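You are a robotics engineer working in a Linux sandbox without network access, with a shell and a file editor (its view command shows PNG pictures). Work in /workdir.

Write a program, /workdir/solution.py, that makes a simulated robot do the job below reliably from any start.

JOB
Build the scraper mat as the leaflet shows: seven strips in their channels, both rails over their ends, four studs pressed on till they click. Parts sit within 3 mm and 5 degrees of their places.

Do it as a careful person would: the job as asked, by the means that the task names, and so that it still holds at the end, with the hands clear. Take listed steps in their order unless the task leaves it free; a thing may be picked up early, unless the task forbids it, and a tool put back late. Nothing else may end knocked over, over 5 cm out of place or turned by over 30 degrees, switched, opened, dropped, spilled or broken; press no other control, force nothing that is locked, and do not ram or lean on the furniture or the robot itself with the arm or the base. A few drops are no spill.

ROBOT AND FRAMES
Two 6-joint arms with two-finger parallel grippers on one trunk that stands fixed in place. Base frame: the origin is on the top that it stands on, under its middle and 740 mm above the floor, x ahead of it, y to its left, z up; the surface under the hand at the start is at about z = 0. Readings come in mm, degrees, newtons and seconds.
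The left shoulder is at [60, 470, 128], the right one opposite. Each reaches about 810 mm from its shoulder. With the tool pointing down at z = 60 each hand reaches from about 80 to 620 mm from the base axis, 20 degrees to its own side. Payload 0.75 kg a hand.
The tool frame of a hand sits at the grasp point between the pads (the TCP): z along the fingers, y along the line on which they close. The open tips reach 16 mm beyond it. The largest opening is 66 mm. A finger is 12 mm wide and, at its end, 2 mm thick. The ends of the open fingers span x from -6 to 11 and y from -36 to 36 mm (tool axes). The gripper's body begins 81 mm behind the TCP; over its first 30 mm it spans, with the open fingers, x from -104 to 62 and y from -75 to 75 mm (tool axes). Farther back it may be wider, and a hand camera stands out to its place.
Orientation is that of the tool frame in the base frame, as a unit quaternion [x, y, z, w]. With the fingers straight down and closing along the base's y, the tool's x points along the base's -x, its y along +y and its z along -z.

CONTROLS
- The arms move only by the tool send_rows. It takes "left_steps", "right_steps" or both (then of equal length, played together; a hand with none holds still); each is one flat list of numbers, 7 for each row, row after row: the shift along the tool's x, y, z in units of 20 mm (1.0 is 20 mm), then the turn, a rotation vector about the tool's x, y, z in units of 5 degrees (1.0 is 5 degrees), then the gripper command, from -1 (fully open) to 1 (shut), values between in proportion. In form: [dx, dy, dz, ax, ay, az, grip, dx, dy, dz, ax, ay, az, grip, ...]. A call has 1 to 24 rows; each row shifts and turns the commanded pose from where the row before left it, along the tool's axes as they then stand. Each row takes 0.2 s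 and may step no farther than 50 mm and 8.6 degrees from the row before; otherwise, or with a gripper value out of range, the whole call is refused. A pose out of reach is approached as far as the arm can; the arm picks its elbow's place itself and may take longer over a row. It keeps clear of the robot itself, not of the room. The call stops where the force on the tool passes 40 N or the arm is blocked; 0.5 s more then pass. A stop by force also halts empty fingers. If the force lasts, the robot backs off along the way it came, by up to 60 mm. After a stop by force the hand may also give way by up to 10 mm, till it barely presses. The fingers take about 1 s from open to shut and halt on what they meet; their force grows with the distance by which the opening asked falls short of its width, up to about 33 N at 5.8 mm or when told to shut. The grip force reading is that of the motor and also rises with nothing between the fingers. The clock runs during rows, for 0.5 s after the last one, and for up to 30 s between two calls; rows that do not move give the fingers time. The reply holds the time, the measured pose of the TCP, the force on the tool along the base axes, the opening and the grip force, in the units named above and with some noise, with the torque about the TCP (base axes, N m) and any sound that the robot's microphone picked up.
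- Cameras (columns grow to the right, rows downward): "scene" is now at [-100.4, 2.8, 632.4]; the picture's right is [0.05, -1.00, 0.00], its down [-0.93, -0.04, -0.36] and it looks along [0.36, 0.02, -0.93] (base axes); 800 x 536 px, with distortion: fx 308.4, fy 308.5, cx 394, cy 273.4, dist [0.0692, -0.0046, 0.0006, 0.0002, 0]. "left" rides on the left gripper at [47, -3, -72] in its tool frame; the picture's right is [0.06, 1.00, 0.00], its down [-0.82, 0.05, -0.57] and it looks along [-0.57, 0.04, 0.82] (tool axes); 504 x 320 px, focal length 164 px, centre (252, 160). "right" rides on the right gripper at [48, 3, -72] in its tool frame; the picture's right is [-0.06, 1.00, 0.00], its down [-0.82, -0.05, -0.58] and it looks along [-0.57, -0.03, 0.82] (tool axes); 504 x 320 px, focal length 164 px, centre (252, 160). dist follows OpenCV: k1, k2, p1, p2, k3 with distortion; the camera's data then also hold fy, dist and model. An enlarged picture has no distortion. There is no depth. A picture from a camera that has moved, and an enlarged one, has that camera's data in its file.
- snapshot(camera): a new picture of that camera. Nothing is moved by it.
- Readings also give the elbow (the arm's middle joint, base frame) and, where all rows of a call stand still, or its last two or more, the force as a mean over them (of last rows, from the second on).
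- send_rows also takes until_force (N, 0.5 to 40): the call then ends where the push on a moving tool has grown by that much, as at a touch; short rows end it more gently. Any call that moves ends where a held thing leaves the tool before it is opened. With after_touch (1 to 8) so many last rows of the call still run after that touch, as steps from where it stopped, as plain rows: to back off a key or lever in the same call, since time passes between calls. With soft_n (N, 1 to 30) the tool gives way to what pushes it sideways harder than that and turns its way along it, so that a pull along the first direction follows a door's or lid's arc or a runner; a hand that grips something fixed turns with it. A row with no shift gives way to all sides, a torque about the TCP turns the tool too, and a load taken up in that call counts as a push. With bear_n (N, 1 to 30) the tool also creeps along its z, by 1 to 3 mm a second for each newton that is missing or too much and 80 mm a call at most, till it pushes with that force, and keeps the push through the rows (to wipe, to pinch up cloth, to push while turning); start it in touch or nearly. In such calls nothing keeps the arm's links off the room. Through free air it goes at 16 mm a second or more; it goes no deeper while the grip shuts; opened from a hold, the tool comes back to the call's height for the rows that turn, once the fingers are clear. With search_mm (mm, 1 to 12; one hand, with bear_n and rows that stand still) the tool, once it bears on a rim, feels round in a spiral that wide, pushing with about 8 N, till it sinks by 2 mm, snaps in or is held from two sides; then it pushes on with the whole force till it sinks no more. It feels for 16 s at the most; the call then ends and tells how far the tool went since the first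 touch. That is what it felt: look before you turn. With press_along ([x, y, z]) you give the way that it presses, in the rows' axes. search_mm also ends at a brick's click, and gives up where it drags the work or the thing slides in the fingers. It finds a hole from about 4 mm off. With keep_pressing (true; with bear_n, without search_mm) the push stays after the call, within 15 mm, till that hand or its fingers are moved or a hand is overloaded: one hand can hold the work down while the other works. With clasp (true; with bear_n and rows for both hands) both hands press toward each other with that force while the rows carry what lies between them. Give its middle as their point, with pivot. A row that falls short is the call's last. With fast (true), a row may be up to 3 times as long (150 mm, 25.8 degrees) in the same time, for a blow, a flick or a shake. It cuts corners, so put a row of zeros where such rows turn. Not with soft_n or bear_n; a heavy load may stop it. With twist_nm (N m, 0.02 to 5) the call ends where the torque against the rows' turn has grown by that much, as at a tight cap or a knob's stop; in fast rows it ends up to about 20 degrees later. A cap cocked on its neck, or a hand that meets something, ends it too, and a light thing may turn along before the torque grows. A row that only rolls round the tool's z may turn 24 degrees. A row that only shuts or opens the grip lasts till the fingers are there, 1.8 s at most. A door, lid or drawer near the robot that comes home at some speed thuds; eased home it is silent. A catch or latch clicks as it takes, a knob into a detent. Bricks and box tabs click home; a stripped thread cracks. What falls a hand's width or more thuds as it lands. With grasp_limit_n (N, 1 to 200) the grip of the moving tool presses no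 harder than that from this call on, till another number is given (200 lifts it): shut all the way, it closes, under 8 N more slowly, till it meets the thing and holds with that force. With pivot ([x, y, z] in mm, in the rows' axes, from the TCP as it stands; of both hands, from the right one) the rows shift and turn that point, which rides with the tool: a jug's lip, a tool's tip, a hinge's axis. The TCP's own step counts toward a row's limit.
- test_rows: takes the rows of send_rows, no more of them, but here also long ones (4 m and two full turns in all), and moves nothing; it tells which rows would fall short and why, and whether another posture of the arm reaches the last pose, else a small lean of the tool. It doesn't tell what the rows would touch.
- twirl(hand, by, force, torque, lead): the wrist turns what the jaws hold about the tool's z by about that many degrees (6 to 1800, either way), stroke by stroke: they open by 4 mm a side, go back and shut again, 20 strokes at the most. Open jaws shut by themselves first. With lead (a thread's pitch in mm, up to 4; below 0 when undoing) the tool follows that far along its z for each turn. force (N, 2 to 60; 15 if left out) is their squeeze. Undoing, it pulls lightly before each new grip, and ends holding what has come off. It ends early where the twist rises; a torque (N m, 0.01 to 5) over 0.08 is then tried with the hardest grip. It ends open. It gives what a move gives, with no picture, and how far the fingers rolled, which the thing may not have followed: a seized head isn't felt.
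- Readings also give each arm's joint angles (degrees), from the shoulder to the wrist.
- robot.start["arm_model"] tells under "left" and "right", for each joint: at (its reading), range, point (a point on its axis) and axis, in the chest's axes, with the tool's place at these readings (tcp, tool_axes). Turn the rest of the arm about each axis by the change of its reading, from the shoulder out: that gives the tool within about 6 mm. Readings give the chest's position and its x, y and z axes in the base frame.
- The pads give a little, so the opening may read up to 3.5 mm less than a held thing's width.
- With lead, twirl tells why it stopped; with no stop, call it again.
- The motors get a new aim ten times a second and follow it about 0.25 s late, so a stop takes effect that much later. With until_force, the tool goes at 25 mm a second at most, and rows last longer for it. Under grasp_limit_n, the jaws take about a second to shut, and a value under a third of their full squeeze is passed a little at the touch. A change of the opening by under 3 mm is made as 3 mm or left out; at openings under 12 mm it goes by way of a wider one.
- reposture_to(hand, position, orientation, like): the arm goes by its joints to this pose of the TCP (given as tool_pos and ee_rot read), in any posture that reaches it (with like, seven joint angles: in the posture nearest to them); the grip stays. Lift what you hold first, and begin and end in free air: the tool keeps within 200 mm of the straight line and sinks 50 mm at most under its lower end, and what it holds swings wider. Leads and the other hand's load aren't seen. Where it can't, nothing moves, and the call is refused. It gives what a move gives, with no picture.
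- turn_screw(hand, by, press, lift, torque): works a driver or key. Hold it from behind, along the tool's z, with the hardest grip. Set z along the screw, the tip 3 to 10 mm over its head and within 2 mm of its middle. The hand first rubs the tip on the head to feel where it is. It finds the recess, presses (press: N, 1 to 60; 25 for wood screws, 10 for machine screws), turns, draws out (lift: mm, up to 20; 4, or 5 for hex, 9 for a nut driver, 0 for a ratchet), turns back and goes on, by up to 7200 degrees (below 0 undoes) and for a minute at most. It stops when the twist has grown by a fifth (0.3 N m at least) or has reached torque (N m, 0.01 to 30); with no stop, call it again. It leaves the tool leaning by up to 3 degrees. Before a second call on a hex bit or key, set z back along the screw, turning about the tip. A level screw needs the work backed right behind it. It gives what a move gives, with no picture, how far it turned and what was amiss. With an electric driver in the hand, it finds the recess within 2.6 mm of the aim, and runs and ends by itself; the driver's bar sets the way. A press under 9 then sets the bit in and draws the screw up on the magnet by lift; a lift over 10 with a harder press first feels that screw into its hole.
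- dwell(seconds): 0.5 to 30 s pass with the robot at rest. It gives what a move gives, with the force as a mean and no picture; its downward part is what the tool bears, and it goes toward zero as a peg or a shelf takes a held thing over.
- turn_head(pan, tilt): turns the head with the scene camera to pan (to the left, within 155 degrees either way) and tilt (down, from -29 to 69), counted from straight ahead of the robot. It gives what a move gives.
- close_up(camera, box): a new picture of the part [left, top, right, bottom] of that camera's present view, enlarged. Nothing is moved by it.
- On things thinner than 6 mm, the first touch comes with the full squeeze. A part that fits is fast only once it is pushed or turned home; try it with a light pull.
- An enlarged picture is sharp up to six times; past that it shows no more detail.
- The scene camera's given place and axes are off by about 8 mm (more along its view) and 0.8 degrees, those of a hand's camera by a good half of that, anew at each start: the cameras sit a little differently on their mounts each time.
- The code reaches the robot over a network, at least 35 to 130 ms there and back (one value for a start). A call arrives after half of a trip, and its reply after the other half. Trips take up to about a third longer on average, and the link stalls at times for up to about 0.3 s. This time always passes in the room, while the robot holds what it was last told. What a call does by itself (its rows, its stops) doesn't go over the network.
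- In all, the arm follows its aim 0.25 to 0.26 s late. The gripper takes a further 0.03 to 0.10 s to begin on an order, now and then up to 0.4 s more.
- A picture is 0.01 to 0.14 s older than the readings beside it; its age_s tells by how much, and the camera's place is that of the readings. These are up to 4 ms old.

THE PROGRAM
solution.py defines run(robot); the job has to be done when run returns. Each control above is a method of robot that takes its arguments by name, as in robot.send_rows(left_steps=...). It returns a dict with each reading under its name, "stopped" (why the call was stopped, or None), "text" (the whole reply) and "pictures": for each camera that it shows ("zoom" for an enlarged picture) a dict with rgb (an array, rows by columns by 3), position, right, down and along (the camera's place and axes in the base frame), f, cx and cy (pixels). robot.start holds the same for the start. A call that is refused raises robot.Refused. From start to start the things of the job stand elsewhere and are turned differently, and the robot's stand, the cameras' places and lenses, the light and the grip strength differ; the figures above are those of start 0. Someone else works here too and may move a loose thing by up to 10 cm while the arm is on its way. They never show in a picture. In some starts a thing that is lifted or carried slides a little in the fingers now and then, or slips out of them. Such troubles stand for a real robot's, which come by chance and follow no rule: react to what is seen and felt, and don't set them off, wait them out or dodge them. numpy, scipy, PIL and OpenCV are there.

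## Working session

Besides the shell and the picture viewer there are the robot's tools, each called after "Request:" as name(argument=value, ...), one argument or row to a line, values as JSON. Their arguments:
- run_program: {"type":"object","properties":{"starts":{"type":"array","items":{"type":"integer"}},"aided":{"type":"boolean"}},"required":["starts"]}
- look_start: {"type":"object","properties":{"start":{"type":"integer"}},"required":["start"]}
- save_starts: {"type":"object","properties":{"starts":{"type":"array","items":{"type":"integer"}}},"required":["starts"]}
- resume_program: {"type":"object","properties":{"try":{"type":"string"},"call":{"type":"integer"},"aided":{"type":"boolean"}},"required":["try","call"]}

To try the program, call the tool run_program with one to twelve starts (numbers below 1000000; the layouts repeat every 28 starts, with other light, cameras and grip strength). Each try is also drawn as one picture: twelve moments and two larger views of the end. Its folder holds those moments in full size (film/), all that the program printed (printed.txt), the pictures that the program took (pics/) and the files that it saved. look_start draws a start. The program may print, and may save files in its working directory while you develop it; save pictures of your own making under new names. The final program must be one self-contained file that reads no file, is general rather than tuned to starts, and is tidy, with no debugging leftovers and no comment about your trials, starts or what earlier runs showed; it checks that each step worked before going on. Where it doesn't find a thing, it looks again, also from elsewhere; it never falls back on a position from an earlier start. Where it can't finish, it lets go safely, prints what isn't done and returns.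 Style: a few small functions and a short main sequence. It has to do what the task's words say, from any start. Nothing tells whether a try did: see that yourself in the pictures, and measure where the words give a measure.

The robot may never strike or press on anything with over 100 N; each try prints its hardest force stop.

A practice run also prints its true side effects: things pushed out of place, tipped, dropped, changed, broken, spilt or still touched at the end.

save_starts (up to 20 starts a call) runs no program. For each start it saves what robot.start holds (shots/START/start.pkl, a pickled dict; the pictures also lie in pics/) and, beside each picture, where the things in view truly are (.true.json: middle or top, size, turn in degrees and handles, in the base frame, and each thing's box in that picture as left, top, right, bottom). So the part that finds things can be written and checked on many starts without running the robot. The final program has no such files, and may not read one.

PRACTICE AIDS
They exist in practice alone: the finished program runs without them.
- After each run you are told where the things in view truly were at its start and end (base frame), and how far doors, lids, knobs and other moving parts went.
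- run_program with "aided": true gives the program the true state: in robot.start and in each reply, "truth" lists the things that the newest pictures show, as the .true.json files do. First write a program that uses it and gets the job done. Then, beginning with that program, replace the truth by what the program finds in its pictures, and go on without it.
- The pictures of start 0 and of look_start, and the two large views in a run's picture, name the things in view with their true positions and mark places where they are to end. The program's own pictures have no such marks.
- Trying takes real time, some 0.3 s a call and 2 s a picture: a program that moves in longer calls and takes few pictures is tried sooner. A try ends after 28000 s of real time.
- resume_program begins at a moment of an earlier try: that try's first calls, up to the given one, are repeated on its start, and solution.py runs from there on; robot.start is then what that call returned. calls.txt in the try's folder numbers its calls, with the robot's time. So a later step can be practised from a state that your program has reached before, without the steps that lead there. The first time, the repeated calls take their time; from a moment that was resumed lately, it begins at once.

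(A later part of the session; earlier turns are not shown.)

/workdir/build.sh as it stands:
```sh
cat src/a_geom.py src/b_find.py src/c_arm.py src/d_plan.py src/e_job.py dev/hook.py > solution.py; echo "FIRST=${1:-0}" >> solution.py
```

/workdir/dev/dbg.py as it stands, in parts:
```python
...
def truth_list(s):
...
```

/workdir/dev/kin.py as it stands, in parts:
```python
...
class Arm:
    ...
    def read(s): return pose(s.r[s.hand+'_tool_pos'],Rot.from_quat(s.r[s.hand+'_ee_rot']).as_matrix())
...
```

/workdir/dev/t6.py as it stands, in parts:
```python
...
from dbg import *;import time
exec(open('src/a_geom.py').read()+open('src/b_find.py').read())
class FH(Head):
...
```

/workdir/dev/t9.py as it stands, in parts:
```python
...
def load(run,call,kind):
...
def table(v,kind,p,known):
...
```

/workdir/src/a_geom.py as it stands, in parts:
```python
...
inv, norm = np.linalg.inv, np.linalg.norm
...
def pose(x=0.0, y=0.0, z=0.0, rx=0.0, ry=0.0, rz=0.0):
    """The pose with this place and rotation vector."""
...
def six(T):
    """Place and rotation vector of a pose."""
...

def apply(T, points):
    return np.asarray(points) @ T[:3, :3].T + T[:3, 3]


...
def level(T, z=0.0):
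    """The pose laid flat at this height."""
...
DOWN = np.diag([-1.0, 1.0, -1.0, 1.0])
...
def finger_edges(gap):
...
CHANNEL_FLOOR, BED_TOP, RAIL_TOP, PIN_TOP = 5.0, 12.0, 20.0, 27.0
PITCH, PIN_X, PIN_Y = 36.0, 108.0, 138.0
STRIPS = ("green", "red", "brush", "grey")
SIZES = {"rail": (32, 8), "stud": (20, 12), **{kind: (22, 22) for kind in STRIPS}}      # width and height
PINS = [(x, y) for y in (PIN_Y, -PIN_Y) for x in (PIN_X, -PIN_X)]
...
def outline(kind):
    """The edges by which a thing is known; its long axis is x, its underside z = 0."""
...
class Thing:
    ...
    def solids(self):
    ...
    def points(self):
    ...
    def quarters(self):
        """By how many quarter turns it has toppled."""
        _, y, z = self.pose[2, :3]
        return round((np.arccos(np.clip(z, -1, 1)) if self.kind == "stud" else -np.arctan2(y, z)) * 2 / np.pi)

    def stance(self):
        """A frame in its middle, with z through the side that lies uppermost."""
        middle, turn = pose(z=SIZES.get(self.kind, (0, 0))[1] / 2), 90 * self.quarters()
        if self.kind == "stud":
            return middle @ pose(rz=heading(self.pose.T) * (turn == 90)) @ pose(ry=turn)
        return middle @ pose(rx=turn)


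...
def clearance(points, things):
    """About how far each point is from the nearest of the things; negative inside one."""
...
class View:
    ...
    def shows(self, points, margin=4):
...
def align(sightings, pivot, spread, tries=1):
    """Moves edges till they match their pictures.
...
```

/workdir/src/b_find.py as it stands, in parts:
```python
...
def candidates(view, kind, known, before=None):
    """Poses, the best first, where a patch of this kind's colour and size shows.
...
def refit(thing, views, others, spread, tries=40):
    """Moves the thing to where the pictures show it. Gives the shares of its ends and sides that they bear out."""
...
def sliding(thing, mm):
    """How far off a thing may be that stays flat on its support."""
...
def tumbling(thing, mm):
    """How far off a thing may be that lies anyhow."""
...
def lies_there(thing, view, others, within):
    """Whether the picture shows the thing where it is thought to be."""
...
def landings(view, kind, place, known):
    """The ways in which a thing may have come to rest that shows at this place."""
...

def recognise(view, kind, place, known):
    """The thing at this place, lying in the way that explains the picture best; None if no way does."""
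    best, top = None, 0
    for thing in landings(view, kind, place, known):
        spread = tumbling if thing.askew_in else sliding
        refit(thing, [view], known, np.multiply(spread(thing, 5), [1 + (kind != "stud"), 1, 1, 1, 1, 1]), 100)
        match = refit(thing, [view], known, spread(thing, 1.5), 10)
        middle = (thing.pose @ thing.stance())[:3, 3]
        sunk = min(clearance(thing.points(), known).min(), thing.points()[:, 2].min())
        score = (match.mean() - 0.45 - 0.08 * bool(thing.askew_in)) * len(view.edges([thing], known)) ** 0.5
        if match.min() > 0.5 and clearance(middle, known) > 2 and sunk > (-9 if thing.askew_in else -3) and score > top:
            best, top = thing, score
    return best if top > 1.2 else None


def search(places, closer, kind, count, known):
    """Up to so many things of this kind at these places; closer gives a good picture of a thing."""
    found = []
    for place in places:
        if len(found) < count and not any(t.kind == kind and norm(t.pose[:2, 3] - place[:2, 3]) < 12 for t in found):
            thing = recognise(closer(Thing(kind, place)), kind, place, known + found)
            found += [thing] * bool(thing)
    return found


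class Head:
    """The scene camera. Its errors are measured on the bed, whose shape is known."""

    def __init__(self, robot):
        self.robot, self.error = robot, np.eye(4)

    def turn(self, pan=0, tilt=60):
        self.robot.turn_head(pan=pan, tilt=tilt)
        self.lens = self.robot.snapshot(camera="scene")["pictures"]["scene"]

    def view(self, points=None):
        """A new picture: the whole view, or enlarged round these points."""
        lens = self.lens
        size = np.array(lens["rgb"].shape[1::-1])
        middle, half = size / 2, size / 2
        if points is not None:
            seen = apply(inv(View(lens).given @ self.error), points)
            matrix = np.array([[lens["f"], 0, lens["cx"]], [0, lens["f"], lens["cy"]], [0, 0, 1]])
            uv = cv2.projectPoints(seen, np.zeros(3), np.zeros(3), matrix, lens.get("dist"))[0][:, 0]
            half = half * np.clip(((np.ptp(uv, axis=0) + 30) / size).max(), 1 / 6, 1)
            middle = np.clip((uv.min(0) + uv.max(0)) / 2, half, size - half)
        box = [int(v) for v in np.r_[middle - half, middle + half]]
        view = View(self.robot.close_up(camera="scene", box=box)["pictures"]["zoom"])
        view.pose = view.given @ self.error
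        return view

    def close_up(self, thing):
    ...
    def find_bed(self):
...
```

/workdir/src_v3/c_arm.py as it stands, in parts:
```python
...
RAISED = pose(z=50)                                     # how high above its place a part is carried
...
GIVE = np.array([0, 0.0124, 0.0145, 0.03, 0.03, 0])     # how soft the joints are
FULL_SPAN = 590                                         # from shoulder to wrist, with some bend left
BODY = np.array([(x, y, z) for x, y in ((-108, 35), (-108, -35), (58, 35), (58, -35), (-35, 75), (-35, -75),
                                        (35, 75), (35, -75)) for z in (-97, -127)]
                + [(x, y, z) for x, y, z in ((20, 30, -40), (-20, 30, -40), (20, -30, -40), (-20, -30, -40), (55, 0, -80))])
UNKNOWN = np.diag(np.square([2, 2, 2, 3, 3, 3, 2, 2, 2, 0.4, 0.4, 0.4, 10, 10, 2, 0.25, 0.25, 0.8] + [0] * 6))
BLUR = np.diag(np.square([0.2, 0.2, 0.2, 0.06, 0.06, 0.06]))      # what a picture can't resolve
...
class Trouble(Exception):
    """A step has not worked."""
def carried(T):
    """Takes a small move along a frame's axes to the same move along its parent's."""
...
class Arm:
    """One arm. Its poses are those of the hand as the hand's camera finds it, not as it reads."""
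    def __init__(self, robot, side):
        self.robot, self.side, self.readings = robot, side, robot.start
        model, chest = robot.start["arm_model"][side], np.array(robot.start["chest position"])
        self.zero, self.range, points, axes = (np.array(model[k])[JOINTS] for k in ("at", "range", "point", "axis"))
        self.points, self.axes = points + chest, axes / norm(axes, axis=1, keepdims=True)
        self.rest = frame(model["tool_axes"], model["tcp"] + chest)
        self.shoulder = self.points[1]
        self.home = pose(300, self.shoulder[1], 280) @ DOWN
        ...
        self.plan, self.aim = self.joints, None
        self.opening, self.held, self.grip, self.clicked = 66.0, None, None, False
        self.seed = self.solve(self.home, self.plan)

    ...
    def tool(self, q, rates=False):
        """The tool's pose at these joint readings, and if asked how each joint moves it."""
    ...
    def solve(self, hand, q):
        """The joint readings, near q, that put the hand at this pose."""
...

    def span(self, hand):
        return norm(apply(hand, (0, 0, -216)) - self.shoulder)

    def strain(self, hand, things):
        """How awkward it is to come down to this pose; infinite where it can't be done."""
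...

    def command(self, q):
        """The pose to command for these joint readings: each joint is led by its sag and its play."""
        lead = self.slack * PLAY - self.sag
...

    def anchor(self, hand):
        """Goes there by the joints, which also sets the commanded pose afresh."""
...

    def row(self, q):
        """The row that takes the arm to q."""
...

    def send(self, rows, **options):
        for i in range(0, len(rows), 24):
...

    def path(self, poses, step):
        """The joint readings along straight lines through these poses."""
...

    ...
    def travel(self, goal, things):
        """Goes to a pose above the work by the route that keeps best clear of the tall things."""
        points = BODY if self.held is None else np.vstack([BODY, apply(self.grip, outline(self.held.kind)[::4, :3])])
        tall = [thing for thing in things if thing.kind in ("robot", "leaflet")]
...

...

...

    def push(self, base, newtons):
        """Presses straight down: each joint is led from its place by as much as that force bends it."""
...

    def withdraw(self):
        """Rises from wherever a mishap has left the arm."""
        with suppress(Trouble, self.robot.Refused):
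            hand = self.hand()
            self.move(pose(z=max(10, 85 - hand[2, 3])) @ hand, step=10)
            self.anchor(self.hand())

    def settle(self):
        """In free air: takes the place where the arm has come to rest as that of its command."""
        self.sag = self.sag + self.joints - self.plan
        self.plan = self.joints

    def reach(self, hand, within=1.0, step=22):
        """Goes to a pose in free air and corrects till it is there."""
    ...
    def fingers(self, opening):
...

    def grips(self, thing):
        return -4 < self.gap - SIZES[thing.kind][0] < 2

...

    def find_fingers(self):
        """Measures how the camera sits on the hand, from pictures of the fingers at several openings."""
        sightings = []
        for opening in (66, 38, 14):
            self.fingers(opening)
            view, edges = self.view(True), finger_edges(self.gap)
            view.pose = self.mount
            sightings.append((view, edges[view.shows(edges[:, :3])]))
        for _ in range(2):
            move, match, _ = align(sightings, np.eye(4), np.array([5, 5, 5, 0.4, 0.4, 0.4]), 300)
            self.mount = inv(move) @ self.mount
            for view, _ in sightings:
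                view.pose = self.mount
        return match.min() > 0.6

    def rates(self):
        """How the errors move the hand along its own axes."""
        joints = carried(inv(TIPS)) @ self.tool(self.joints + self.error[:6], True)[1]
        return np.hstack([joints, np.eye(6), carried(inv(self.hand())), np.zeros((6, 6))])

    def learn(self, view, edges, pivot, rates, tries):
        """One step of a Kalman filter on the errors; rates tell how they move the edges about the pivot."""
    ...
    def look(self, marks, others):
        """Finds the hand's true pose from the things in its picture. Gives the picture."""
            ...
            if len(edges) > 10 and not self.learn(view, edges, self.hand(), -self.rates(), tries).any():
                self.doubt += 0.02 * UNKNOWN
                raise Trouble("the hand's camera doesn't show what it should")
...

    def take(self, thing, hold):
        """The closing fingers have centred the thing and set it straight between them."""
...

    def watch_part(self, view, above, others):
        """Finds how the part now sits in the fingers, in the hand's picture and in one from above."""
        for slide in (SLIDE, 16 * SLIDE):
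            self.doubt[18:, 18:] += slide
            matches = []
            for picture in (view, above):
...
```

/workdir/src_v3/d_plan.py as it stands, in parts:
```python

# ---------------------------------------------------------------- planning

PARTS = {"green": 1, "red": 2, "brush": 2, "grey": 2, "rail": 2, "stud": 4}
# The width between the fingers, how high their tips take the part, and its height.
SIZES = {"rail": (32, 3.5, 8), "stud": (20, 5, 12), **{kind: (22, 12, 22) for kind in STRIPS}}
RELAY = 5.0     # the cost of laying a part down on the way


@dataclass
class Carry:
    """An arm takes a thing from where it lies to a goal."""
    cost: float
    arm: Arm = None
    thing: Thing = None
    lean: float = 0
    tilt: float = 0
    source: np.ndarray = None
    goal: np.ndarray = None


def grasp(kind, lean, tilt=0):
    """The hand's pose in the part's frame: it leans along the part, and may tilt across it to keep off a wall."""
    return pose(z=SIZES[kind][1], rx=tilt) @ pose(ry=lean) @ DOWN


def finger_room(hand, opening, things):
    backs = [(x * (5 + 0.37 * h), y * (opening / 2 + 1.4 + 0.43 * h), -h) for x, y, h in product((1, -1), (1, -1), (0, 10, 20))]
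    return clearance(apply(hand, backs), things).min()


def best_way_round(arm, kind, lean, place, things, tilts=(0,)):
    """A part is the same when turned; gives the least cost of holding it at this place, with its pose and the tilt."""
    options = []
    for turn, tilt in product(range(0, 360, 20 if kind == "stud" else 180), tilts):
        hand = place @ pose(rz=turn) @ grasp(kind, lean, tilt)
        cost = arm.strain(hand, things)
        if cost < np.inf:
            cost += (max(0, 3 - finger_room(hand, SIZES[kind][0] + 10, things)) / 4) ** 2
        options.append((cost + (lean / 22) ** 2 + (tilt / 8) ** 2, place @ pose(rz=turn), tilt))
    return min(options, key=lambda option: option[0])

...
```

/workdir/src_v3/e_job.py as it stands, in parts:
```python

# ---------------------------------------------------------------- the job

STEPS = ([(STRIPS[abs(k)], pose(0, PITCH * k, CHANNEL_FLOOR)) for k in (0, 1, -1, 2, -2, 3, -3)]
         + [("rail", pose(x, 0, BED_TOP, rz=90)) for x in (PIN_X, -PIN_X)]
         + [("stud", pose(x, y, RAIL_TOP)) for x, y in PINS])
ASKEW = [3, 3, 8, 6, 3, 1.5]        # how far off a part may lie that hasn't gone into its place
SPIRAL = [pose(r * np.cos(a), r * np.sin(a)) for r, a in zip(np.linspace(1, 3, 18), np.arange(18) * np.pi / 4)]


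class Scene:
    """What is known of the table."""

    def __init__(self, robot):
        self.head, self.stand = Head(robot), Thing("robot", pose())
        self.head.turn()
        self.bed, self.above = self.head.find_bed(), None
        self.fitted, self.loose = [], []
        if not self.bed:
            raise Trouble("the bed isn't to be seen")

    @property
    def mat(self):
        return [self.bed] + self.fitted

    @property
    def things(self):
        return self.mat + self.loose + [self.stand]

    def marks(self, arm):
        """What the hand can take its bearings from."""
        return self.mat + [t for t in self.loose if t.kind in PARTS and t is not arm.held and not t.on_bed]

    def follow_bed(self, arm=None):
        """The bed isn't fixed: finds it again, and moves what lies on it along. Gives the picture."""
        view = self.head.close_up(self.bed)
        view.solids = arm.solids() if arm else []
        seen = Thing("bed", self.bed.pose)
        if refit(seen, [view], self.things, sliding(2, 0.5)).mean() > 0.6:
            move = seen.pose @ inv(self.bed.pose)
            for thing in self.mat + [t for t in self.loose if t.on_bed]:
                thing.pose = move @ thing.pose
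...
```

```bash
cd /workdir; python3 - <<'E'
s=open('src/a_geom.py').read()
s=s.replace('''SIZES = {"rail": (32, 8), "stud": (20, 12), **{kind: (22, 22) for kind in STRIPS}}      # width and height''','''SIZES = {"rail": (300, 32, 8), "stud": (20, 20, 12), **{kind: (230, 22, 22) for kind in STRIPS}}''')
s=s.replace("SIZES.get(self.kind, (0, 0))[1] / 2","SIZES.get(self.kind, (0, 0, 0))[2] / 2")
s=s.replace('''        _, y, z = self.pose[2, :3]
        return round((np.arccos(np.clip(z, -1, 1)) if self.kind == "stud" else -np.arctan2(y, z)) * 2 / np.pi)''','''        x, y, z = self.pose[2, :3]
        tipped = np.arctan2(np.hypot(x, y), z) if self.kind == "stud" else -np.arctan2(y, z) * (self.kind in STRIPS)
        return round(tipped * 2 / np.pi)''')
s=s.replace('''def apply(T, points):
    return np.asarray(points) @ T[:3, :3].T + T[:3, 3]''','''def apply(T, points):
    """The points moved by a pose, or by each in a stack of poses."""
    return np.asarray(points) @ T[..., :3, :3].swapaxes(-1, -2) + (T[:3, 3] if T.ndim == 2 else T[:, None, :3, 3])''')
open('src/a_geom.py','w').write(s)

s=open('src/b_find.py').read()
a=s.index('def recognise(');b=s.index('class Head')
s=s[:a]+'''def recognise(view, kind, place, known):
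    """The thing at this place, lying in the way that explains the picture best, and how well it does."""
    options = [(0, 0, None)]
    for thing in landings(view, kind, place, known):
        spread = tumbling if thing.askew_in else sliding
        refit(thing, [view], known, np.multiply(spread(thing, 5), [1 if kind == "stud" else 3, 1, 1, 1, 1, 1]), 100)
        match = refit(thing, [view], known, spread(thing, 1.5), 10)
        sunk = min(clearance(thing.points(), known).min(), thing.points()[:, 2].min())
        if match.min() > 0.3 and stands_free(thing, known) and sunk > (-9 if thing.askew_in else -3):
            score = (match.mean() - 0.45 - 0.05 * bool(thing.askew_in)) * len(view.edges([thing], known)) ** 0.5
            options.append((score, match.mean(), thing))
    return max(options, key=lambda option: option[0])


def stands_free(thing, known):
    return clearance((thing.pose @ thing.stance())[:3, 3], known) > 2


def search(places, closer, kind, count, known):
    """Up to so many more things of this kind at these places; closer gives a good picture of a thing."""
    found, doubtful = [], []
    for place in places:
        if len(found) < count:
            score, match, thing = recognise(closer(Thing(kind, place)), kind, place, known + found)
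            if score > 1.5:
                found += [thing] * bool(match > 0.82)
                doubtful.append((score, thing))
    for _, thing in sorted(doubtful, key=lambda option: -option[0]):
        if len(found) < count and stands_free(thing, known + found):
            found.append(thing)
    return found


'''+s[b:]
s=s.replace("    def turn(self, pan=0, tilt=60):","    def turn(self, pan, tilt):")
open('src/b_find.py','w').write(s)

s=open('src/c_arm.py').read()
a=s.index('BODY = ');b=s.index('UNKNOWN = ')
s=s[:a]+'''BODY = np.array([(x, side * y, z) for side in (1, -1) for x, y, z in (
    *((x, y, z) for x, y in ((-108, 35), (58, 35), (-35, 75), (35, 75)) for z in (-97, -127)),
    (15, 58, -48), (-15, 58, -48), (20, 30, -40), (-20, 30, -40), (55, 10, -80))])
'''+s[b:]
s=s.replace('''FULL_SPAN = 590                                         # from shoulder to wrist, with some bend left
''','')
s=s.replace('''        self.opening, self.held, self.grip, self.clicked = 66.0, None, None, False
''','''        self.opening, self.clicked = 66.0, False
        self.held = self.grip = self.source = None      # the part, its pose in the hand, and where it lay
''')
a=s.index('    def span(self');b=s.index('    def command(')
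s=s[:a]+'''    def strain(self, hand):
        """How awkward this pose is for the joints; infinite where they can't take it."""
        q = self.solve(hand, self.seed)
        spare = min(*(q - self.range[:, 0]), *(self.range[:, 1] - q), q[4] - 15)
        return (q[5] / 100) ** 2 if spare > 8 else np.inf

'''+s[b:]
a=s.index('    def anchor(');b=s.index('    def row(')
s=s[:a]+'''    def call(self, control, **arguments):
        """Has the robot move; where it stops or refuses, the plan is taken back to where the arm is."""
        try:
            self.readings = control(**arguments)
            stopped = self.readings["stopped"]
            self.clicked |= any(sound in self.readings["text"] for sound in ("snap", "click"))
        except self.robot.Refused as refusal:
            stopped = f"refused: {refusal}"
        if self.held:
            self.held.pose = self.hand() @ self.grip
        if stopped:
            self.plan, self.slack, self.aim = self.joints, np.zeros(6), self.tool(self.joints)
            raise Trouble(stopped)

    def anchor(self, hand):
        """Goes there by the joints, which also sets the commanded pose afresh."""
        plan = self.solve(hand, self.plan)
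        aim = self.command(plan)
        self.call(self.robot.reposture_to, hand=self.side, position=aim[:3, 3].tolist(),
                  orientation=Rotation.from_matrix(aim[:3, :3]).as_quat().tolist())
        self.plan, self.aim = plan, aim
        self.settle()

'''+s[b:]
a=s.index('    def send(');b=s.index('    def path(')
s=s[:a]+'''    def send(self, rows):
        for i in range(0, len(rows), 24):
            self.call(self.robot.send_rows, **{self.side + "_steps": sum(rows[i:i + 24], [])})

'''+s[b:]
s=s.replace("apply(self.grip, outline(self.held.kind)[::4, :3])","apply(self.grip, outline(self.held.kind)[::15, :3])")
a=s.index('    def withdraw(');b=s.index('    def settle(')
s=s[:a]+'''    def withdraw(self):
        """Rises from wherever a mishap has left the arm."""
        hand = self.hand()
        self.move(pose(z=max(10, 85 - hand[2, 3])) @ hand, step=10)
        self.anchor(self.hand())

    def parked(self):
        return norm(self.hand()[:3, 3] - self.home[:3, 3]) < 60

'''+s[b:]
a=s.index('    def grips(');b=s.index('    def view(')
s=s[:a]+'''    def take(self, thing, hold, width):
        """Shuts the fingers, which centres the thing and sets it straight between them, and lifts it."""
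        opening = self.opening
        self.fingers(0)
        if not -4 < self.gap - width < 3:
            self.fingers(opening)
            raise Trouble("the grasp has missed")
        self.grip = pose(*six(inv(self.hand()) @ thing.pose @ hold) * [1, 0, 1, 0, 1, 0]) @ inv(hold)
        self.held, self.source = thing, self.hand() @ self.grip
        self.doubt[18:], self.doubt[:, 18:] = 0, 0
        self.doubt[18:, 18:] = 0.3 ** 2 * np.eye(6)
        self.rise()

    def rise(self):
        """Backs out along the fingers, and goes up."""
        self.move(pose(z=30) @ self.hand() @ pose(z=-20) if self.opening else RAISED @ self.hand(), step=10)
        self.settle()

    def let_go(self):
        self.held, self.plan, self.slack = None, self.joints, np.zeros(6)
        self.fingers(self.gap + 10)
        self.settle()
        self.rise()

'''+s[b:]
a=s.index('    def take(self, thing, hold):');b=s.index('    def watch_part(')
s=s[:a]+s[b:]
s=s.replace("self.doubt += 0.02 * UNKNOWN","self.doubt += 0.05 * UNKNOWN")
s=s.replace("            self.doubt[18:, 18:] += slide\n","            self.doubt[18:, 18:] += carried(inv(self.grip)) @ slide @ carried(inv(self.grip)).T\n")
a=s.index('    def find_fingers(');b=s.index('    def rates(')
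s=s[:a]+'''    def find_fingers(self):
        """Measures how the camera sits on the hand, from pictures of the fingers at several openings."""
        for turn in (0, 40, -40):
            self.anchor(self.home @ pose(rz=turn))
            mount, sightings = self.mount, []
            for opening in (66, 38, 14):
                self.fingers(opening)
                view, edges = self.view(True), finger_edges(self.gap)
                view.pose = mount
                sightings.append((view, edges[view.shows(edges[:, :3])]))
            for _ in range(2):
                move, match, _ = align(sightings, np.eye(4), np.array([5, 5, 5, 0.4, 0.4, 0.4]), 300)
                mount = inv(move) @ mount
                for view, _ in sightings:
                    view.pose = mount
            if match.min() > 0.6:
                self.mount = mount
                return
        raise Trouble(f"the {self.side} camera doesn't show the fingers")

'''+s[b:]
open('src/c_arm.py','w').write(s)

open('src/d_plan.py','w').write('''

# ---------------------------------------------------------------- planning

RELAY = 5.0         # the cost of laying a part down on the way
FULL_SPAN = 590     # from shoulder to wrist, with some bend left
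SPOTS = np.array([pose(x, y, rz=turn) for x in range(110, 480, 20) for y in range(-520, 521, 20)
                  for turn in range(0, 180, 30)])


@dataclass
class Carry:
    """An arm takes a thing from where it lies to a goal."""
    cost: float
    arm: Arm = None
    thing: Thing = None
    hold: np.ndarray = None         # the hand's pose in the thing's frame
    approach: np.ndarray = None     # and before it grips, when it may tilt to keep off a wall
    goal: np.ndarray = None


@cache
def grasps(kind):
    """Ways to hold a part, the plainest first: their cost, the hand's pose about the middle, and the approach."""
    tilts = (0, 8, -8, 15, -15, 30, -30) if kind in STRIPS else (0,)
    shifts = (0,) if kind == "stud" else (0, 18, -18)
    tips = {"rail": -0.5, "stud": -1}.get(kind, 1)
    options = [(2 * (lean / 22) ** 2 + (tilt / 8) ** 2 + (x / 8) ** 2 + 3 * shallow,
                *(pose(x, 0, tips + shallow * SIZES[kind][2] / 4, rx=roll) @ pose(ry=lean) @ DOWN for roll in (0, tilt)))
               for lean, tilt, x, shallow in product((0, 12, -12, 24, -24, 34, -34, 44), tilts, shifts, (0, 1))]
    return sorted(options, key=lambda option: option[0])


def ways_round(thing):
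    """The turns about the vertical after which the thing can be taken alike."""
    step = 180 if thing.kind != "stud" else 90 if thing.quarters() else 30
    return np.array([pose(rz=turn) for turn in range(0, 360, step)])


def width(kind, hold):
    return SIZES[kind][2 if abs(hold[2, 1]) > 0.7 else 1]


def finger_room(hand, opening, things):
    backs = [(x * (5 + 0.37 * h), y * (opening / 2 + 1.4 + 0.43 * h), -h)
             for x, y, h in product((1, -1), (1, -1), (0, 10, 20))]
    return clearance(apply(hand, backs), things).min(-1)


def cheapest(carries):
    return min(carries, key=lambda carry: carry.cost)


class Planner:
    """Chooses the arm, the grasp and the goal of a carry. After failures a whim makes it try other ones."""

    def __init__(self, arms, things, whim):
        self.arms, self.things, self.whim, self.chance = arms, things, whim, np.random.default_rng(whim)

    def easiest(self, arm, hands, opening, things, costs=0, limit=np.inf):
        """Of these poses of the hand, the cost and the number of the least awkward one to come down to."""
        span = norm(apply(RAISED @ hands, [(0, 0, -216)])[:, 0] - arm.shoulder, axis=1)
        if span.min() > FULL_SPAN:
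            return np.inf, 0
        body = apply(hands, BODY)
        room = np.minimum(clearance(body, things), body[..., 2] + 3).min(1)
        lacks = np.maximum(0, [(span - 540) / 25, (30 - room) / 10, (3 - finger_room(hands, opening, things)) / 4])
        costs = costs + np.square(lacks).sum(0) + self.whim * self.chance.random(len(hands))
        costs[(span > FULL_SPAN) | (room < 8)] = np.inf
        best = np.inf, 0
        for i in np.argsort(costs)[:40]:
            if costs[i] < min(best[0], limit):
                best = min(best, (costs[i] + arm.strain(hands[i]), i))
        return best

    def carry(self, thing, goals, costs=0, without=None):
        """The best carry of the thing to one of these poses, which have these costs."""
        others = [other for other in self.things if other not in (thing, without)]
        best, frames = Carry(np.inf), thing.stance() @ ways_round(thing)
        for (cost, grasp, approach), arm in product(grasps(thing.kind), self.arms):
            if cost > 0.7 * best.cost:
                break
            for turned in frames:
                opening = width(thing.kind, turned @ grasp) + 10
                hand = thing.pose @ turned @ approach
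                taking = cost + self.easiest(arm, hand[None], opening, others, limit=best.cost - cost)[0]
                if taking < best.cost:
                    placing, i = self.easiest(arm, goals @ turned @ grasp, opening, others, costs, best.cost - taking)
                    best = cheapest([best, Carry(taking + placing, arm, thing, turned @ grasp, turned @ approach, goals[i])])
        return best

    def free_spots(self, thing):
        """The places on the table where the thing has room, and how much."""
        length, breadth, _ = SIZES[thing.kind]
        axis = np.linspace((breadth - length, 0, 6), (length - breadth, 0, 6), 11) / 2
        room = clearance(apply(SPOTS, axis), [other for other in self.things if other is not thing]).min(1) - breadth / 2
        return SPOTS[room > 10], room[room > 10]

    def righting(self, thing):
        """Lays a toppled part down so far turned that it tips back by a quarter turn; failing that, just as it is."""
        spots, room = (values[::7] for values in self.free_spots(thing))
        spots, room = np.vstack([spots, spots @ pose(rz=180)]), np.r_[room, room]
        costs = norm(spots[:, :2, 3] - thing.pose[:2, 3], axis=1) / 150 + (np.maximum(0, 40 - room) / 12) ** 2
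        tipped = pose(z=11, ry=70) if thing.kind == "stud" else pose(z=19, rx=48 * np.sign(thing.quarters()))
        carry = self.carry(thing, spots @ tipped @ inv(thing.stance()), costs)
        if carry.cost > 5 * RELAY:
            plain = self.carry(thing, spots @ pose(z=11) @ inv(thing.stance()), costs + 4 * RELAY)
            carry = cheapest([carry, plain])
        return carry

    def relays(self, thing, goals):
        """Carries to spots between the arms from where the goals are easier to reach, at the cost of both legs."""
        spots, room = self.free_spots(thing)
        chosen = []
        for spot in spots[np.argsort(norm(spots[:, :2, 3] - (130, 0), axis=1) / 10 - np.minimum(room, 35))]:
            if len(chosen) < 3 and all(norm(spot[:2, 3] - other[:2, 3]) > 50 for other in chosen):
                chosen.append(spot)
                first = self.carry(thing, spot @ ways_round(thing))
                first.cost = max(first.cost, self.carry(Thing(thing.kind, spot), goals, without=thing).cost) + RELAY
                yield first

    def next_carry(self, parts, place):
        """The best carry of one of these parts toward the place."""
        if parts[0].quarters():
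            carries = [self.righting(parts[0])]
        else:
            goals = place @ ways_round(parts[0])
            carries = [self.carry(part, goals) for part in parts]
            if cheapest(carries).cost > RELAY:
                carries += [carry for part in parts for carry in self.relays(part, goals)]
        if cheapest(carries).cost == np.inf:
            raise Trouble("no arm reaches it")
        return cheapest(carries)
''')

open('src/e_job.py','w').write('''

# ---------------------------------------------------------------- the job

COUNTS = {"leaflet": 1, "green": 1, "red": 2, "brush": 2, "grey": 2, "rail": 2, "stud": 4}
ATTEMPTS = 14
PECKS = [pose(x, y) for x, y in ((0, 0), (0, 0), (1, 0), (-0.5, 0.9), (-0.5, -0.9))]


@dataclass(eq=False)
class Step:
    """A part and its place on the bed."""
    kind: str
    place: np.ndarray
    clicked: bool = False
    coaxed: int = 0


def layers():
    """The leaflet's steps: the strips from the middle outward, the rails, the studs."""
    return ([Step(STRIPS[abs(k)], pose(0, PITCH * k, CHANNEL_FLOOR)) for k in (0, 1, -1, 2, -2, 3, -3)],
            [Step("rail", pose(x, 0, BED_TOP, rz=90)) for x in (PIN_X, -PIN_X)],
            [Step("stud", pose(x, y, RAIL_TOP + 1)) for x, y in PINS])


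class Scene:
    """What is known of the table."""

    def __init__(self, robot):
        self.head, self.stand = Head(robot), Thing("robot", pose())
        self.fitted, self.loose = {}, []
        self.handled = self.before = None       # the part last taken, and the table before this step
        for pan, tilt in ((0, 60), (0, 50), (20, 60), (-20, 60)):
            self.head.turn(pan, tilt)
            self.bed = self.head.find_bed()
            if self.bed:
                return
        raise Trouble("the bed isn't to be seen")

    @property
    def mat(self):
        return [self.bed, *self.fitted.values()]

    @property
    def things(self):
        return self.mat + self.loose + [self.stand]

    def marks(self, arm):
        """What the hand can take its bearings from."""
        return self.mat + [t for t in self.loose if t.kind in SIZES and t is not arm.held and not t.askew_in]

    def put_bed(self, place):
        self.bed.pose = place
        for step, part in self.fitted.items():
            part.pose = place @ step.place

    def follow_bed(self, arm=None, within=2):
        """The bed isn't fixed: finds it again near its place. Gives the picture, and whether that shows it."""
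        view, seen = self.head.close_up(self.bed), Thing("bed", self.bed.pose)
        view.solids = arm.solids() if arm else []
        shown = refit(seen, [view], self.things, sliding(seen, within), 20 * within).mean() > 0.6
        if shown:
            self.put_bed(seen.pose)
        return view, shown

    def view_bed(self):
        """A picture of the bed, wherever it now is."""
        view, shown = self.follow_bed()
        for place in [] if shown else [self.bed.pose] + candidates(self.head.view(), "bed", []):
            if not shown:
                self.put_bed(place)
                view, shown = self.follow_bed(within=8)[0], self.follow_bed()[1]
        if not shown:
            raise Trouble("the bed isn't to be seen")
        return view

    def shows_in_place(self, step):
        """Whether the step's part sits in its place; it then belongs to the mat."""
        self.fitted.pop(step, None)
        self.loose = [thing for thing in self.loose if thing is not self.handled and not thing.askew_in]
        view, part = self.view_bed(), Thing(step.kind, self.bed.pose @ step.place)
        if lies_there(part, view, self.things, 2.5):
            self.fitted[step], self.handled, self.before = part, None, None
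        return step in self.fitted

    def missing(self, kind):
        return COUNTS[kind] - sum(thing.kind == kind for thing in self.things)

    def find(self, kind, view, closer, before=None):
        if self.missing(kind):
            places = candidates(view, kind, self.things, before)
            if before and self.handled:
                places.insert(1, level(self.handled.pose))
            self.loose += search(places, closer, kind, self.missing(kind), self.things)

    def survey(self, wanted):
        """Checks where the loose things lie, and searches for the missing ones."""
        whole = self.head.view()
        self.before = self.before or whole
        self.loose = [thing for thing in self.loose if lies_there(thing, whole, self.things, 3)]
        for kind in COUNTS:
            if kind != wanted or not self.handled:
                self.find(kind, whole, self.head.close_up)
        self.find(wanted, whole, self.head.close_up, self.before)


def park(scene, arms):
    for arm in arms:
        if not arm.parked():
            arm.travel(arm.home, scene.things)


def look_round(scene, arms, kind):
    """Searches from elsewhere: with each hand's camera, and past the arms while they stand differently."""
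    missing = scene.missing(kind)
    for arm in arms:
        side = np.sign(arm.shoulder[1])
        for x, y, turn in ((340, 150, -20), (420, 430, 10), (260, 620, 60), (190, 230, -100)):
            hand = pose(x, side * y, 130, rz=side * turn) @ DOWN
            if scene.missing(kind) == missing and clearance(apply(hand, BODY), scene.things).min() > 25:
                arm.travel(hand, scene.things)
                scene.find(kind, scene.head.view(), scene.head.close_up, scene.before)
                with suppress(Trouble):
                    view = arm.look(scene.marks(arm), scene.things)
                    scene.find(kind, view, lambda thing: view, view)
        park(scene, arms)


def aim_at(scene, arm, thing):
    """Finds the hand's place, and that of the thing under it."""
    views = [arm.look(scene.marks(arm) + [thing] * bool(thing.askew_in), scene.things)]
    spread = tumbling(thing, 3) if thing.askew_in else sliding(thing, 2)
    if refit(thing, views + [thing.askew_in] * bool(thing.askew_in), scene.things, spread)[1] < 0.5:
        raise Trouble("it is no longer there")


def pick(scene, carry):
    arm, thing, approach = carry.arm, carry.thing, carry.approach
    scene.handled, between = thing, width(thing.kind, carry.hold)
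    room = finger_room(thing.pose @ approach, between + 11, [other for other in scene.things if other is not thing])
    arm.opening = between + 11 + np.clip(room - 4, 0, 10)
    arm.travel(pose(z=62) @ thing.pose @ approach, scene.things)
    aim_at(scene, arm, thing)
    arm.reach(pose(z=9) @ thing.pose @ approach @ pose(z=-8), 2.5)
    aim_at(scene, arm, thing)
    arm.reach(thing.pose @ approach, 1.5, 5)
    arm.take(thing, carry.hold, between)


def put_down(scene, arm, spot):
    arm.travel(RAISED @ spot @ inv(arm.grip), scene.things)
    with suppress(Trouble):
        arm.watch_part(arm.look(scene.marks(arm), scene.things), scene.head.close_up(arm.held), scene.things)
    arm.reach(pose(z=8) @ spot @ inv(arm.grip), 3, 10)
    arm.move(pose(z=-2) @ spot @ inv(arm.grip), step=4)
    arm.let_go()


def sight(scene, arm, bed_hidden=False):
    """Measures afresh where the bed, the hand and the part in it are."""
    above, _ = scene.follow_bed(arm)
    arm.watch_part(arm.view() if bed_hidden else arm.look(scene.mat, scene.things), above, scene.things)


def lay_strip(scene, arm, place, turn):
    """Sets one corner into the channel, slides it home against the walls and lays the strip flat."""
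    side = np.sign(arm.shoulder[1])

    def at(end, wall, depth, pitch, roll):
        corner = pose(115.8 - end, side * (12.6 - wall), BED_TOP - CHANNEL_FLOOR - depth)
        tilted = corner @ pose(ry=pitch) @ pose(rx=-side * roll) @ pose(-115, -side * 12, 0)
        return scene.bed.pose @ place @ tilted @ turn @ inv(arm.grip)

    arm.reach(at(6, 5, -10, 3, 12), 2, 10)
    sight(scene, arm)
    arm.reach(at(6, 5, -6, 3, 12), 1.2)
    for stage in ((6, 5, 7.5, 3, 12), (-3, 5, 8, 3, 12), (-3, 5, 7, 0, 12), (-2, -2.5, 7, 0, 12), (-1, -1.5, 8, 0, 0)):
        arm.move(at(*stage), step=4)


def thread_on(scene, arm, place, turn):
    """Lowers a rail or a stud over the pins; where it comes to stand on them, lifts it and aims again."""
    def at(height, shift=pose()):
        return pose(z=height - place[2, 3]) @ scene.bed.pose @ place @ shift @ turn @ inv(arm.grip)

    for shift in PECKS:
        arm.reach(at(PIN_TOP + 10), 2, 6)
        for within in (1, 0.8):
            sight(scene, arm, arm.held.kind == "rail")
            arm.reach(at(PIN_TOP + 3, shift), within)
        arm.move(at(PIN_TOP - 3, shift), step=2)
        arm.move(at(18, shift), step=3)
        if arm.held.pose[2, 3] < 23.2 and norm((arm.held.pose - scene.bed.pose @ place)[:2, 3]) < 2.7:
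            return
    raise Trouble("it doesn't go over the pins")


def fit(scene, carry, step):
    """Carries a part to its place on the bed and fits it there."""
    arm, turn = carry.arm, inv(scene.bed.pose @ step.place) @ carry.goal
    inward = 0.4 * (scene.bed.pose[:2, 3] - carry.goal[:2, 3]) * (step.kind == "rail")      # for a good view
    arm.travel(pose(*inward) @ RAISED @ carry.goal @ inv(arm.grip), scene.things)
    sight(scene, arm)
    arm.clicked = False
    (lay_strip if step.kind in STRIPS else thread_on)(scene, arm, step.place, turn)
    arm.let_go()
    step.clicked = arm.clicked


def press(scene, planner, step):
    """Presses a stud with the shut fingertips, harder and harder, till it clicks."""
    stud = scene.fitted[step]
    carry = planner.next_carry([stud], stud.pose)
    arm, hand = carry.arm, carry.goal @ carry.hold
    corner = 4 * hand[:2, 2] / max(0.2, norm(hand[:2, 2]))      # leaning tips touch with a corner
    tips = pose(*(stud.pose - hand)[:2, 3] + corner, PIN_TOP + 7 - hand[2, 3]) @ hand
    arm.opening, arm.clicked = 0, False
    arm.travel(pose(z=40) @ tips, scene.things)
    for height in (14, 6):
        arm.look(scene.mat, scene.things)
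        arm.reach(pose(z=height) @ tips, height / 6, 10)
    try:
        arm.move(pose(z=-5) @ tips, step=2)
        base = arm.joints
        for newtons in range(10, 44, 3):
            if not arm.clicked:
                arm.push(base, newtons)
        arm.push(base, 0)
    finally:
        step.clicked = arm.clicked
    arm.rise()


def raised_end(rail, place):
    """Where one end of a rail still stands on its pin while the other has gone down, if it does."""
    ends = [place @ pose(x) for x in (PIN_Y, -PIN_Y)]
    holes = apply(rail.pose, [(PIN_Y, 0, 0), (-PIN_Y, 0, 0)])
    low, high = sorted(((holes[norm(holes - end[:3, 3], axis=1).argmin()] - end[:3, 3], end) for end in ends),
                       key=lambda pair: pair[0][2])
    if low[0][2] < 8 and norm(low[0][:2]) < 5 and norm(high[0][:2]) < 8:
        return high[1]


def coax_rail(scene, planner, rail, end):
    """Rocks the raised end of a rail between the open fingers, till it drops over its pin."""
    raised = Thing("rail", pose(z=PIN_TOP - BED_TOP - 1) @ end)
    carry = planner.carry(raised, raised.pose[None], without=rail)
    if not carry.arm:
        raise Trouble("no arm reaches it")
    arm, cage = carry.arm, raised.pose @ carry.hold
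    arm.opening, scene.handled = 44, rail
    arm.travel(RAISED @ cage, scene.things)
    arm.look(scene.mat + [rail], scene.things)
    arm.reach(cage, 1.5, 5)
    arm.move(*[cage @ pose(y=y) for y in (10, -10, 0)], step=1.5)
    arm.rise()


def bring(scene, arms, step, whim):
    """Brings a part one move nearer to its place; one that has fallen comes first."""
    scene.survey(step.kind)
    if scene.missing(step.kind) and (scene.handled or not any(t.kind == step.kind for t in scene.loose)):
        look_round(scene, arms, step.kind)
    parts = [thing for thing in scene.loose if thing.kind == step.kind]
    parts = [part for part in parts if part.askew_in or part.quarters()][:1] or parts
    if not parts:
        raise Trouble("it isn't to be found")
    planner, place = Planner(arms, scene.things, whim), scene.bed.pose @ step.place
    end = raised_end(parts[0], place) if step.kind == "rail" else None
    if end is not None and step.coaxed < 2:
        step.coaxed += 1
        return coax_rail(scene, planner, parts[0], end)
    carry, step.coaxed = planner.next_carry(parts, place), 0
    pick(scene, carry)
    if norm(carry.goal[:3, 3] - place[:3, 3]) < 1:
        fit(scene, carry, step)
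    else:
        put_down(scene, carry.arm, carry.goal)


def recover(scene, arm):
    """After a mishap: lifts the hand, and lays a part that it still holds back where it came from."""
    for _ in range(3):
        with suppress(Trouble):
            arm.withdraw()
            if arm.held and arm.gap > 3:
                put_down(scene, arm, arm.source)
            break
    arm.held = None


def do_step(scene, arms, step):
    """Goes on with a step till the scene camera shows it done, and a stud has been heard to click."""
    failures = 0
    for _ in range(ATTEMPTS):
        try:
            park(scene, arms)
            if step.kind == "stud" and step.clicked:
                scene.fitted[step] = Thing("stud", scene.bed.pose @ step.place)
                return
            if not scene.shows_in_place(step):
                bring(scene, arms, step, failures)
            elif step.kind == "stud":
                press(scene, Planner(arms, scene.things, failures), step)
            else:
                return
        except Trouble as trouble:
            print(f"{step.kind}: {trouble}")
            failures += 1
            for arm in arms:
                if not arm.parked():
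                    recover(scene, arm)
    park(scene, arms)
    raise Trouble("it doesn't go into its place")


def run(robot):
    arms = [Arm(robot, side) for side in ("left", "right")]
    strips, rails, studs = layers()
    left = strips + strips + rails + rails + studs      # a second round checks each layer before it is covered
    try:
        for arm in arms:
            arm.find_fingers()
        scene = Scene(robot)
        while left:
            do_step(scene, arms, left[0])
            left.pop(0)
    except Trouble as trouble:
        print(f"Not done ({trouble}):", ", ".join(step.kind for step in dict.fromkeys(left)))
''')
E
cat > dev/t8.py <<'E'
import sys,time;sys.path.insert(0,'dev')
from dbg import *
exec(''.join(open(f'src/{n}.py').read() for n in('a_geom','b_find','c_arm','d_plan','e_job')))
class R: pass
def setup(s):
    r=R();r.start=pickle.load(open(f'shots/{s}/start.pkl','rb'));arms=[Arm(r,x) for x in('left','right')]
    things=[Thing(k,pose(x,y,rz=0 if k=='bed' else a)) for k,x,y,a in truth_list(s)]
    bed=[t for t in things if t.kind=='bed'][0]
    lf=[t for t in json.load(open(f'shots/{s}/pics/000_scene.true.json'))['things'] if t['name']=='leaflet']
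    things+=[Thing('robot',pose()),Thing('leaflet',pose(*lf[0]['centre'][:2],rz=lf[0]['yaw']+90)@pose(-96.5) if lf else bed.pose@pose(160))]
    return arms,things,bed
def desc(c):
    h=inv(c.thing.stance())@c.approach;z=h[:3,2];lean=np.degrees(np.arccos(min(1,-z[2])))
    return f"{c.arm.side[0].upper()}{'%.0f'%lean if lean>1 else ''}{'x' if abs(h[0,3])>1 else ''}{'s' if h[2,3]>1.2 else ''}:{c.cost:.0f}"
if __name__=='__main__':
  for s in map(int,sys.argv[1:]):
    arms,things,bed=setup(s);done_=set()
    t0=time.time();out=[]
    for step in sum(layers(),[]):
        kind=step.kind;goal=bed.pose@step.place
        for i in range(3):
            parts=[t for t in things if t.kind==kind and t not in done_]
            try:
                if not parts: raise Trouble
                c=Planner(arms,things,0).next_carry(parts,goal)
            except Trouble: out.append(kind+':NONE');break
            done=c.goal[2,3]>1
            out.append(f"{kind[:3] if i==0 else '+'}"+desc(c)+('' if done else '@%d,%d'%tuple(c.goal[:2,3])));c.thing.pose=c.goal
            if done: done_.add(c.thing);break
    print(s,'%.0fs'%(time.time()-t0),' '.join(out),flush=True)
E
export OMP_NUM_THREADS=1; (timeout 500 python3 dev/t8.py 0 1 9 14 > /tmp/o1 2>&1 &  timeout 500 python3 dev/t8.py 2 3 22 18 > /tmp/o2 2>&1; wait); cat /tmp/o1 /tmp/o2
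```

```text
0 15s greR12:3 redL:0 redR:2 bruL:0 bruL:2 greL:0 greR:1 raiL:3 raiR:3 stuR:6@110,-60 +L:1 stuR:6@110,60 +L:1 stuR:0 stuR12:3
1 9s greR12:1 redL:0 redR:1 bruL:0 bruL:5@130,20 +R:0 greL:0 greR:0 raiL24:9 raiR:2 stuL24:2 stuR24:4 stuR:0 stuR:1
9 9s greR12:2 redL:0 redR:1 bruL:0 bruL:5@130,0 +R:0 greL:0 greR:0 raiR24:8 raiL:2 stuL:5 stuR24:4 stuR24:4 stud:NONE
14 13s greL24:4 redL:0 redR19:12@170,40 +L:0 bruL:0 bruL:0 greL:0 greR:2 raiL:3 raiR12:5 stuL12:3 stuR:5@130,0 +L:0 stuR12:1 stuR:0
2 17s greR:5@130,0 +L:0 redL:0 redR:5@130,0 +L:0 bruL:0 bruL:1 greL:0 greR:2 raiL:6 raiR12:5 stuL24:4 stuR:5@130,0 +L:0 stuR12:2 stuR:0
3 21s greR:5@150,40 +L:0 redL:0 redR12:3 bruL:0 bruL12:3 greL:0 greR:1 raiL12:4 raiR12:3 stuR:5@130,0 +L:0 stuR12:6@130,0 +L:0 stuR24:3 stuR24:6
22 9s greR24:5 redL:0 redR12:3 bruL:0 bruL12:3 greL:1 greR:0 raiL12:4 raiR12:3 stuL:0 stuL:0 stuR12:1 stuR24:4
18 11s greR12:7@110,100 +L:0 redL:0 redR12:7@110,100 +L:0 bruL:0 bruL:1 greL:0 greR:1 raiL:3 raiR12:5 stuL:0 stuL:1 stuR12:1 stuR:0
```

```bash
cd /workdir; export OMP_NUM_THREADS=1; (timeout 550 python3 dev/t8.py 4 5 6 7 8 10 11 12 13 15 > /tmp/o1 2>&1 &  timeout 550 python3 dev/t8.py 16 17 19 20 21 23 24 25 26 27 > /tmp/o2 2>&1; wait); cat /tmp/o1 /tmp/o2; python3 - <<'E'
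import sys;sys.path.insert(0,'dev')
from dbg import *
print(truth_list(9))
print([ (t['name'],t['centre'],t['yaw']) for t in json.load(open('shots/9/pics/000_scene.true.json'))['things'] if t['name']=='leaflet'])
E
```

```text
4 14s greR:5@170,0 +L:0 redL:0 redR:5@130,-40 +L:0 bruL:0 bruL:1 greL:0 greR:2 raiL:4 raiR12:5 stuL:0 stuR:5@130,0 +L:0 stuR12:1 stuR24:4
5 15s greR:7@110,80 +L:0 redL:0 redL8:3 bruL:0 bruL:1 greL:0 greR:2 raiL:4 raiR12:5 stuL:0 stuR:5@130,0 +L:0 stuR12:1 stuR:0
6 17s greR:5@130,0 +L:0 redL:0 redR:5@130,0 +L:0 bruL:0 bruL:1 greL:0 greR12:1 raiL:4 raiR12:5 stuL24:3 stuR:5@130,0 +L:0 stuR12:1 stuR:0
7 17s greR12:8@110,0 +L12:2 redL:0 redR12:7@110,0 +L12:2 bruL:0 bruL:1 greL:0 greR:2 raiL:3 raiR12:5 stuL:0 stuR:5@130,0 +L:0 stuR12:2 stuR:0
8 15s greR:5@130,0 +L:0 redL:0 redR:5@130,0 +L:0 bruL:0 bruL:1 greL:0 greR12:1 raiL12:4 raiR12:5 stuL24:3 stuR:5@130,0 +L:0 stuR12:1 stuR:0
10 11s greR12:6@130,-20 +L:1 redL:0 redR15:11@130,-20 +L:1 bruL:0 bruL:1 greL:0 greR:2 raiL:3 raiR12:5 stuL12:1 stuL12:1 stuR12:1 stuR24:6
11 15s greR:5@130,0 +L:0 redL:0 redR:5@130,0 +L:0 bruL:0 bruL:1 greL:0 greR:2 raiL:3 raiR12:5 stuL24:3 stuR:5@130,0 +L:0 stuR24:3 stuL24:7
12 17s greR12:2 redL:0 redR:1 bruL:0 bruL:5@130,0 +R:0 greL:0 greR:1 raiR24:9 raiL:2 stuR:6@130,0 +L:1 stuR24:4 stuR:0 stuR:0
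13 16s greR12:6@150,80 +L:0 redL:0 redL8:5 bruL:0 bruL:1 greL:0 greR:1 raiL:3 raiR12:6 stuL:1 stuR:5@130,0 +L:0 stuR12:1 stuR:0
15 24s greR:5@130,0 +L:0 redL:0 redR:5@130,0 +L:0 bruL:0 bruL:1 greL:0 greR:2 raiL:3 raiR12:5 stuR:5@130,0 +L:0 stuR:5@130,0 +L:0 stuR12:1 stuR:0
16 20s greR:5@190,40 +L:0 redL:0 redR:5@190,40 +L:0 bruL:0 bruL:1 greL:0 greR:2 raiL:3 raiL12:3 stuR:5@130,0 +L:0 stuR:5@130,0 +L:0 stuR12:2 stuR24:4
17 18s greR:6@150,60 +L:0 redL:0 redR:5@170,20 +L:0 bruL:0 bruL:1 greL:0 greR:2 raiL:3 raiR12:5 stuL:1 stuR:5@130,0 +L:0 stuR12:2 stuR:0
19 9s greR12:1 redL:0 redR:1 bruL:0 bruL:5@130,0 +R:0 greL:0 greR:0 raiL24:9 raiR:2 stuL24:3 stuR24:4 stuR:1 stuR24:5
20 16s greR12:7@130,120 +L:0 redL:0 redL14:4 bruL:0 bruL:1 greL:0 greR:1 raiL:3 raiR12:4 stuL12:1 stuR:6@110,60 +L:1 stuR12:1 stuR12:2
21 10s greR24:5 redL:0 redR12:2 bruL:0 bruL12:3 greL:0 greR14:6 raiL12:7 raiR12:4 stuL:2 stuL24:4 stuR12:1 stuR:0
23 17s greR24:8@170,140 +L:0 redL:0 redR12:8@110,120 +L:0 bruL:0 bruL:1 greL:0 greR:2 raiL:4 raiR12:5 stuL12:1 stuR:5@130,0 +L:0 stuR12:1 stuR:0
24 9s greR:5@130,-40 +L:0 redL:0 redR:5@130,-40 +L:0 bruL:0 bruL:1 greL:0 greR:2 raiL:3 raiR12:5 stuL:0 stuL:1 stuR12:1 stuR:0
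25 14s greR12:1 redL:0 redR:1 bruL:0 bruL:5@130,0 +R:0 greL:0 greR:0 raiR24:8 raiL:2 stuR:5@130,0 +L:0 stuR24:4 stuR12:4 stuR24:4
26 18s greR12:1 redL:0 redR:1 bruL:0 bruL:5@130,0 +R:0 greL:0 greR:0 raiL24:9 raiR:2 stuL24:5 stuR24:4 stuR:0 stuR:0
27 18s greR12:1 redL:0 redR:0 bruL:0 bruL:5@130,0 +R:0 greL:0 greR:0 raiR24:8 raiL:2 stuR:6@130,0 +L:1 stuR24:4 stuR:0 stuR:0
[('grey', 317.0, -251.0, 3.0), ('brush', 355.0, 180.0, 2.0), ('red', 380.0, 309.0, 3.0), ('green', 167.0, -319.0, 0.0), ('red', 331.0, -185.0, -1.0), ('brush', 359.0, 375.0, 6.0), ('grey', 335.0, 244.0, 2.0), ('rail', 332.0, 490.0, 23.0), ('rail', 470.0, -427.0, -39.0), ('stud', 40.0, -89.0, -14.0), ('stud', 613.0, -207.0, 260.0), ('stud', 604.0, -262.0, 192.0), ('stud', 135.0, -270.0, -70.0), ('bed', 345, 0, 0)]
[]
```

```bash
cd /workdir; cat > /tmp/a.py <<'E'
__name__='x'
exec(open('dev/t8.py').read())
arms,things,bed=setup(9)
things[-1].pose=pose(500,53,rz=-1.5)
for t in things:
    if t.kind=='stud':
        for st in layers()[2]:
            try: c=Planner(arms,things,0).next_carry([t],bed.pose@st.place);print(t.pose[:2,3],desc(c),c.goal[:2,3])
            except Trouble: print(t.pose[:2,3],'NONE')
# righting tests
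rng=np.random.default_rng(0)
for s in (0,3,14):
  arms,things,bed=setup(s)
  for t in [t for t in things if t.kind in('green','brush','stud')][:5]:
    T=t.pose
    for q in ((1,-1,2) if t.kind!='stud' else (1,1,2)):
        t.pose=T@pose(z=12 if t.kind!='stud' else 10 if q==1 else 6)@(pose(rx=90*q) if t.kind!='stud' else pose(rz=rng.uniform(0,360))@pose(ry=90*q))@pose(z=-SIZES[t.kind][2]/2)
        t0=time.time()
        try:
            c=Planner(arms,things,0).next_carry([t],bed.pose);g=Thing(t.kind,c.goal)
            print(s,t.kind,T[:2,3],q,desc(c),six(c.goal@t.stance())[:3],'up %.2f'%c.goal[2,2],'hand z',(c.goal@c.hold)[:3,2],'%.1fs'%(time.time()-t0))
        except Trouble: print(s,t.kind,T[:2,3],q,'NONE','%.1fs'%(time.time()-t0))
    t.pose=T
E
timeout 550 python3 /tmp/a.py
```

```text
Traceback (most recent call last):
  File "/tmp/a.py", line 2, in <module>
    exec(open('dev/t8.py').read())
    ~~~~^^^^^^^^^^^^^^^^^^^^^^^^^^
  File "<string>", line 3, in <module>
  File "<string>", line 170, in <module>
AttributeError: 'NoneType' object has no attribute '__dict__'. Did you mean: '__dir__'?
```

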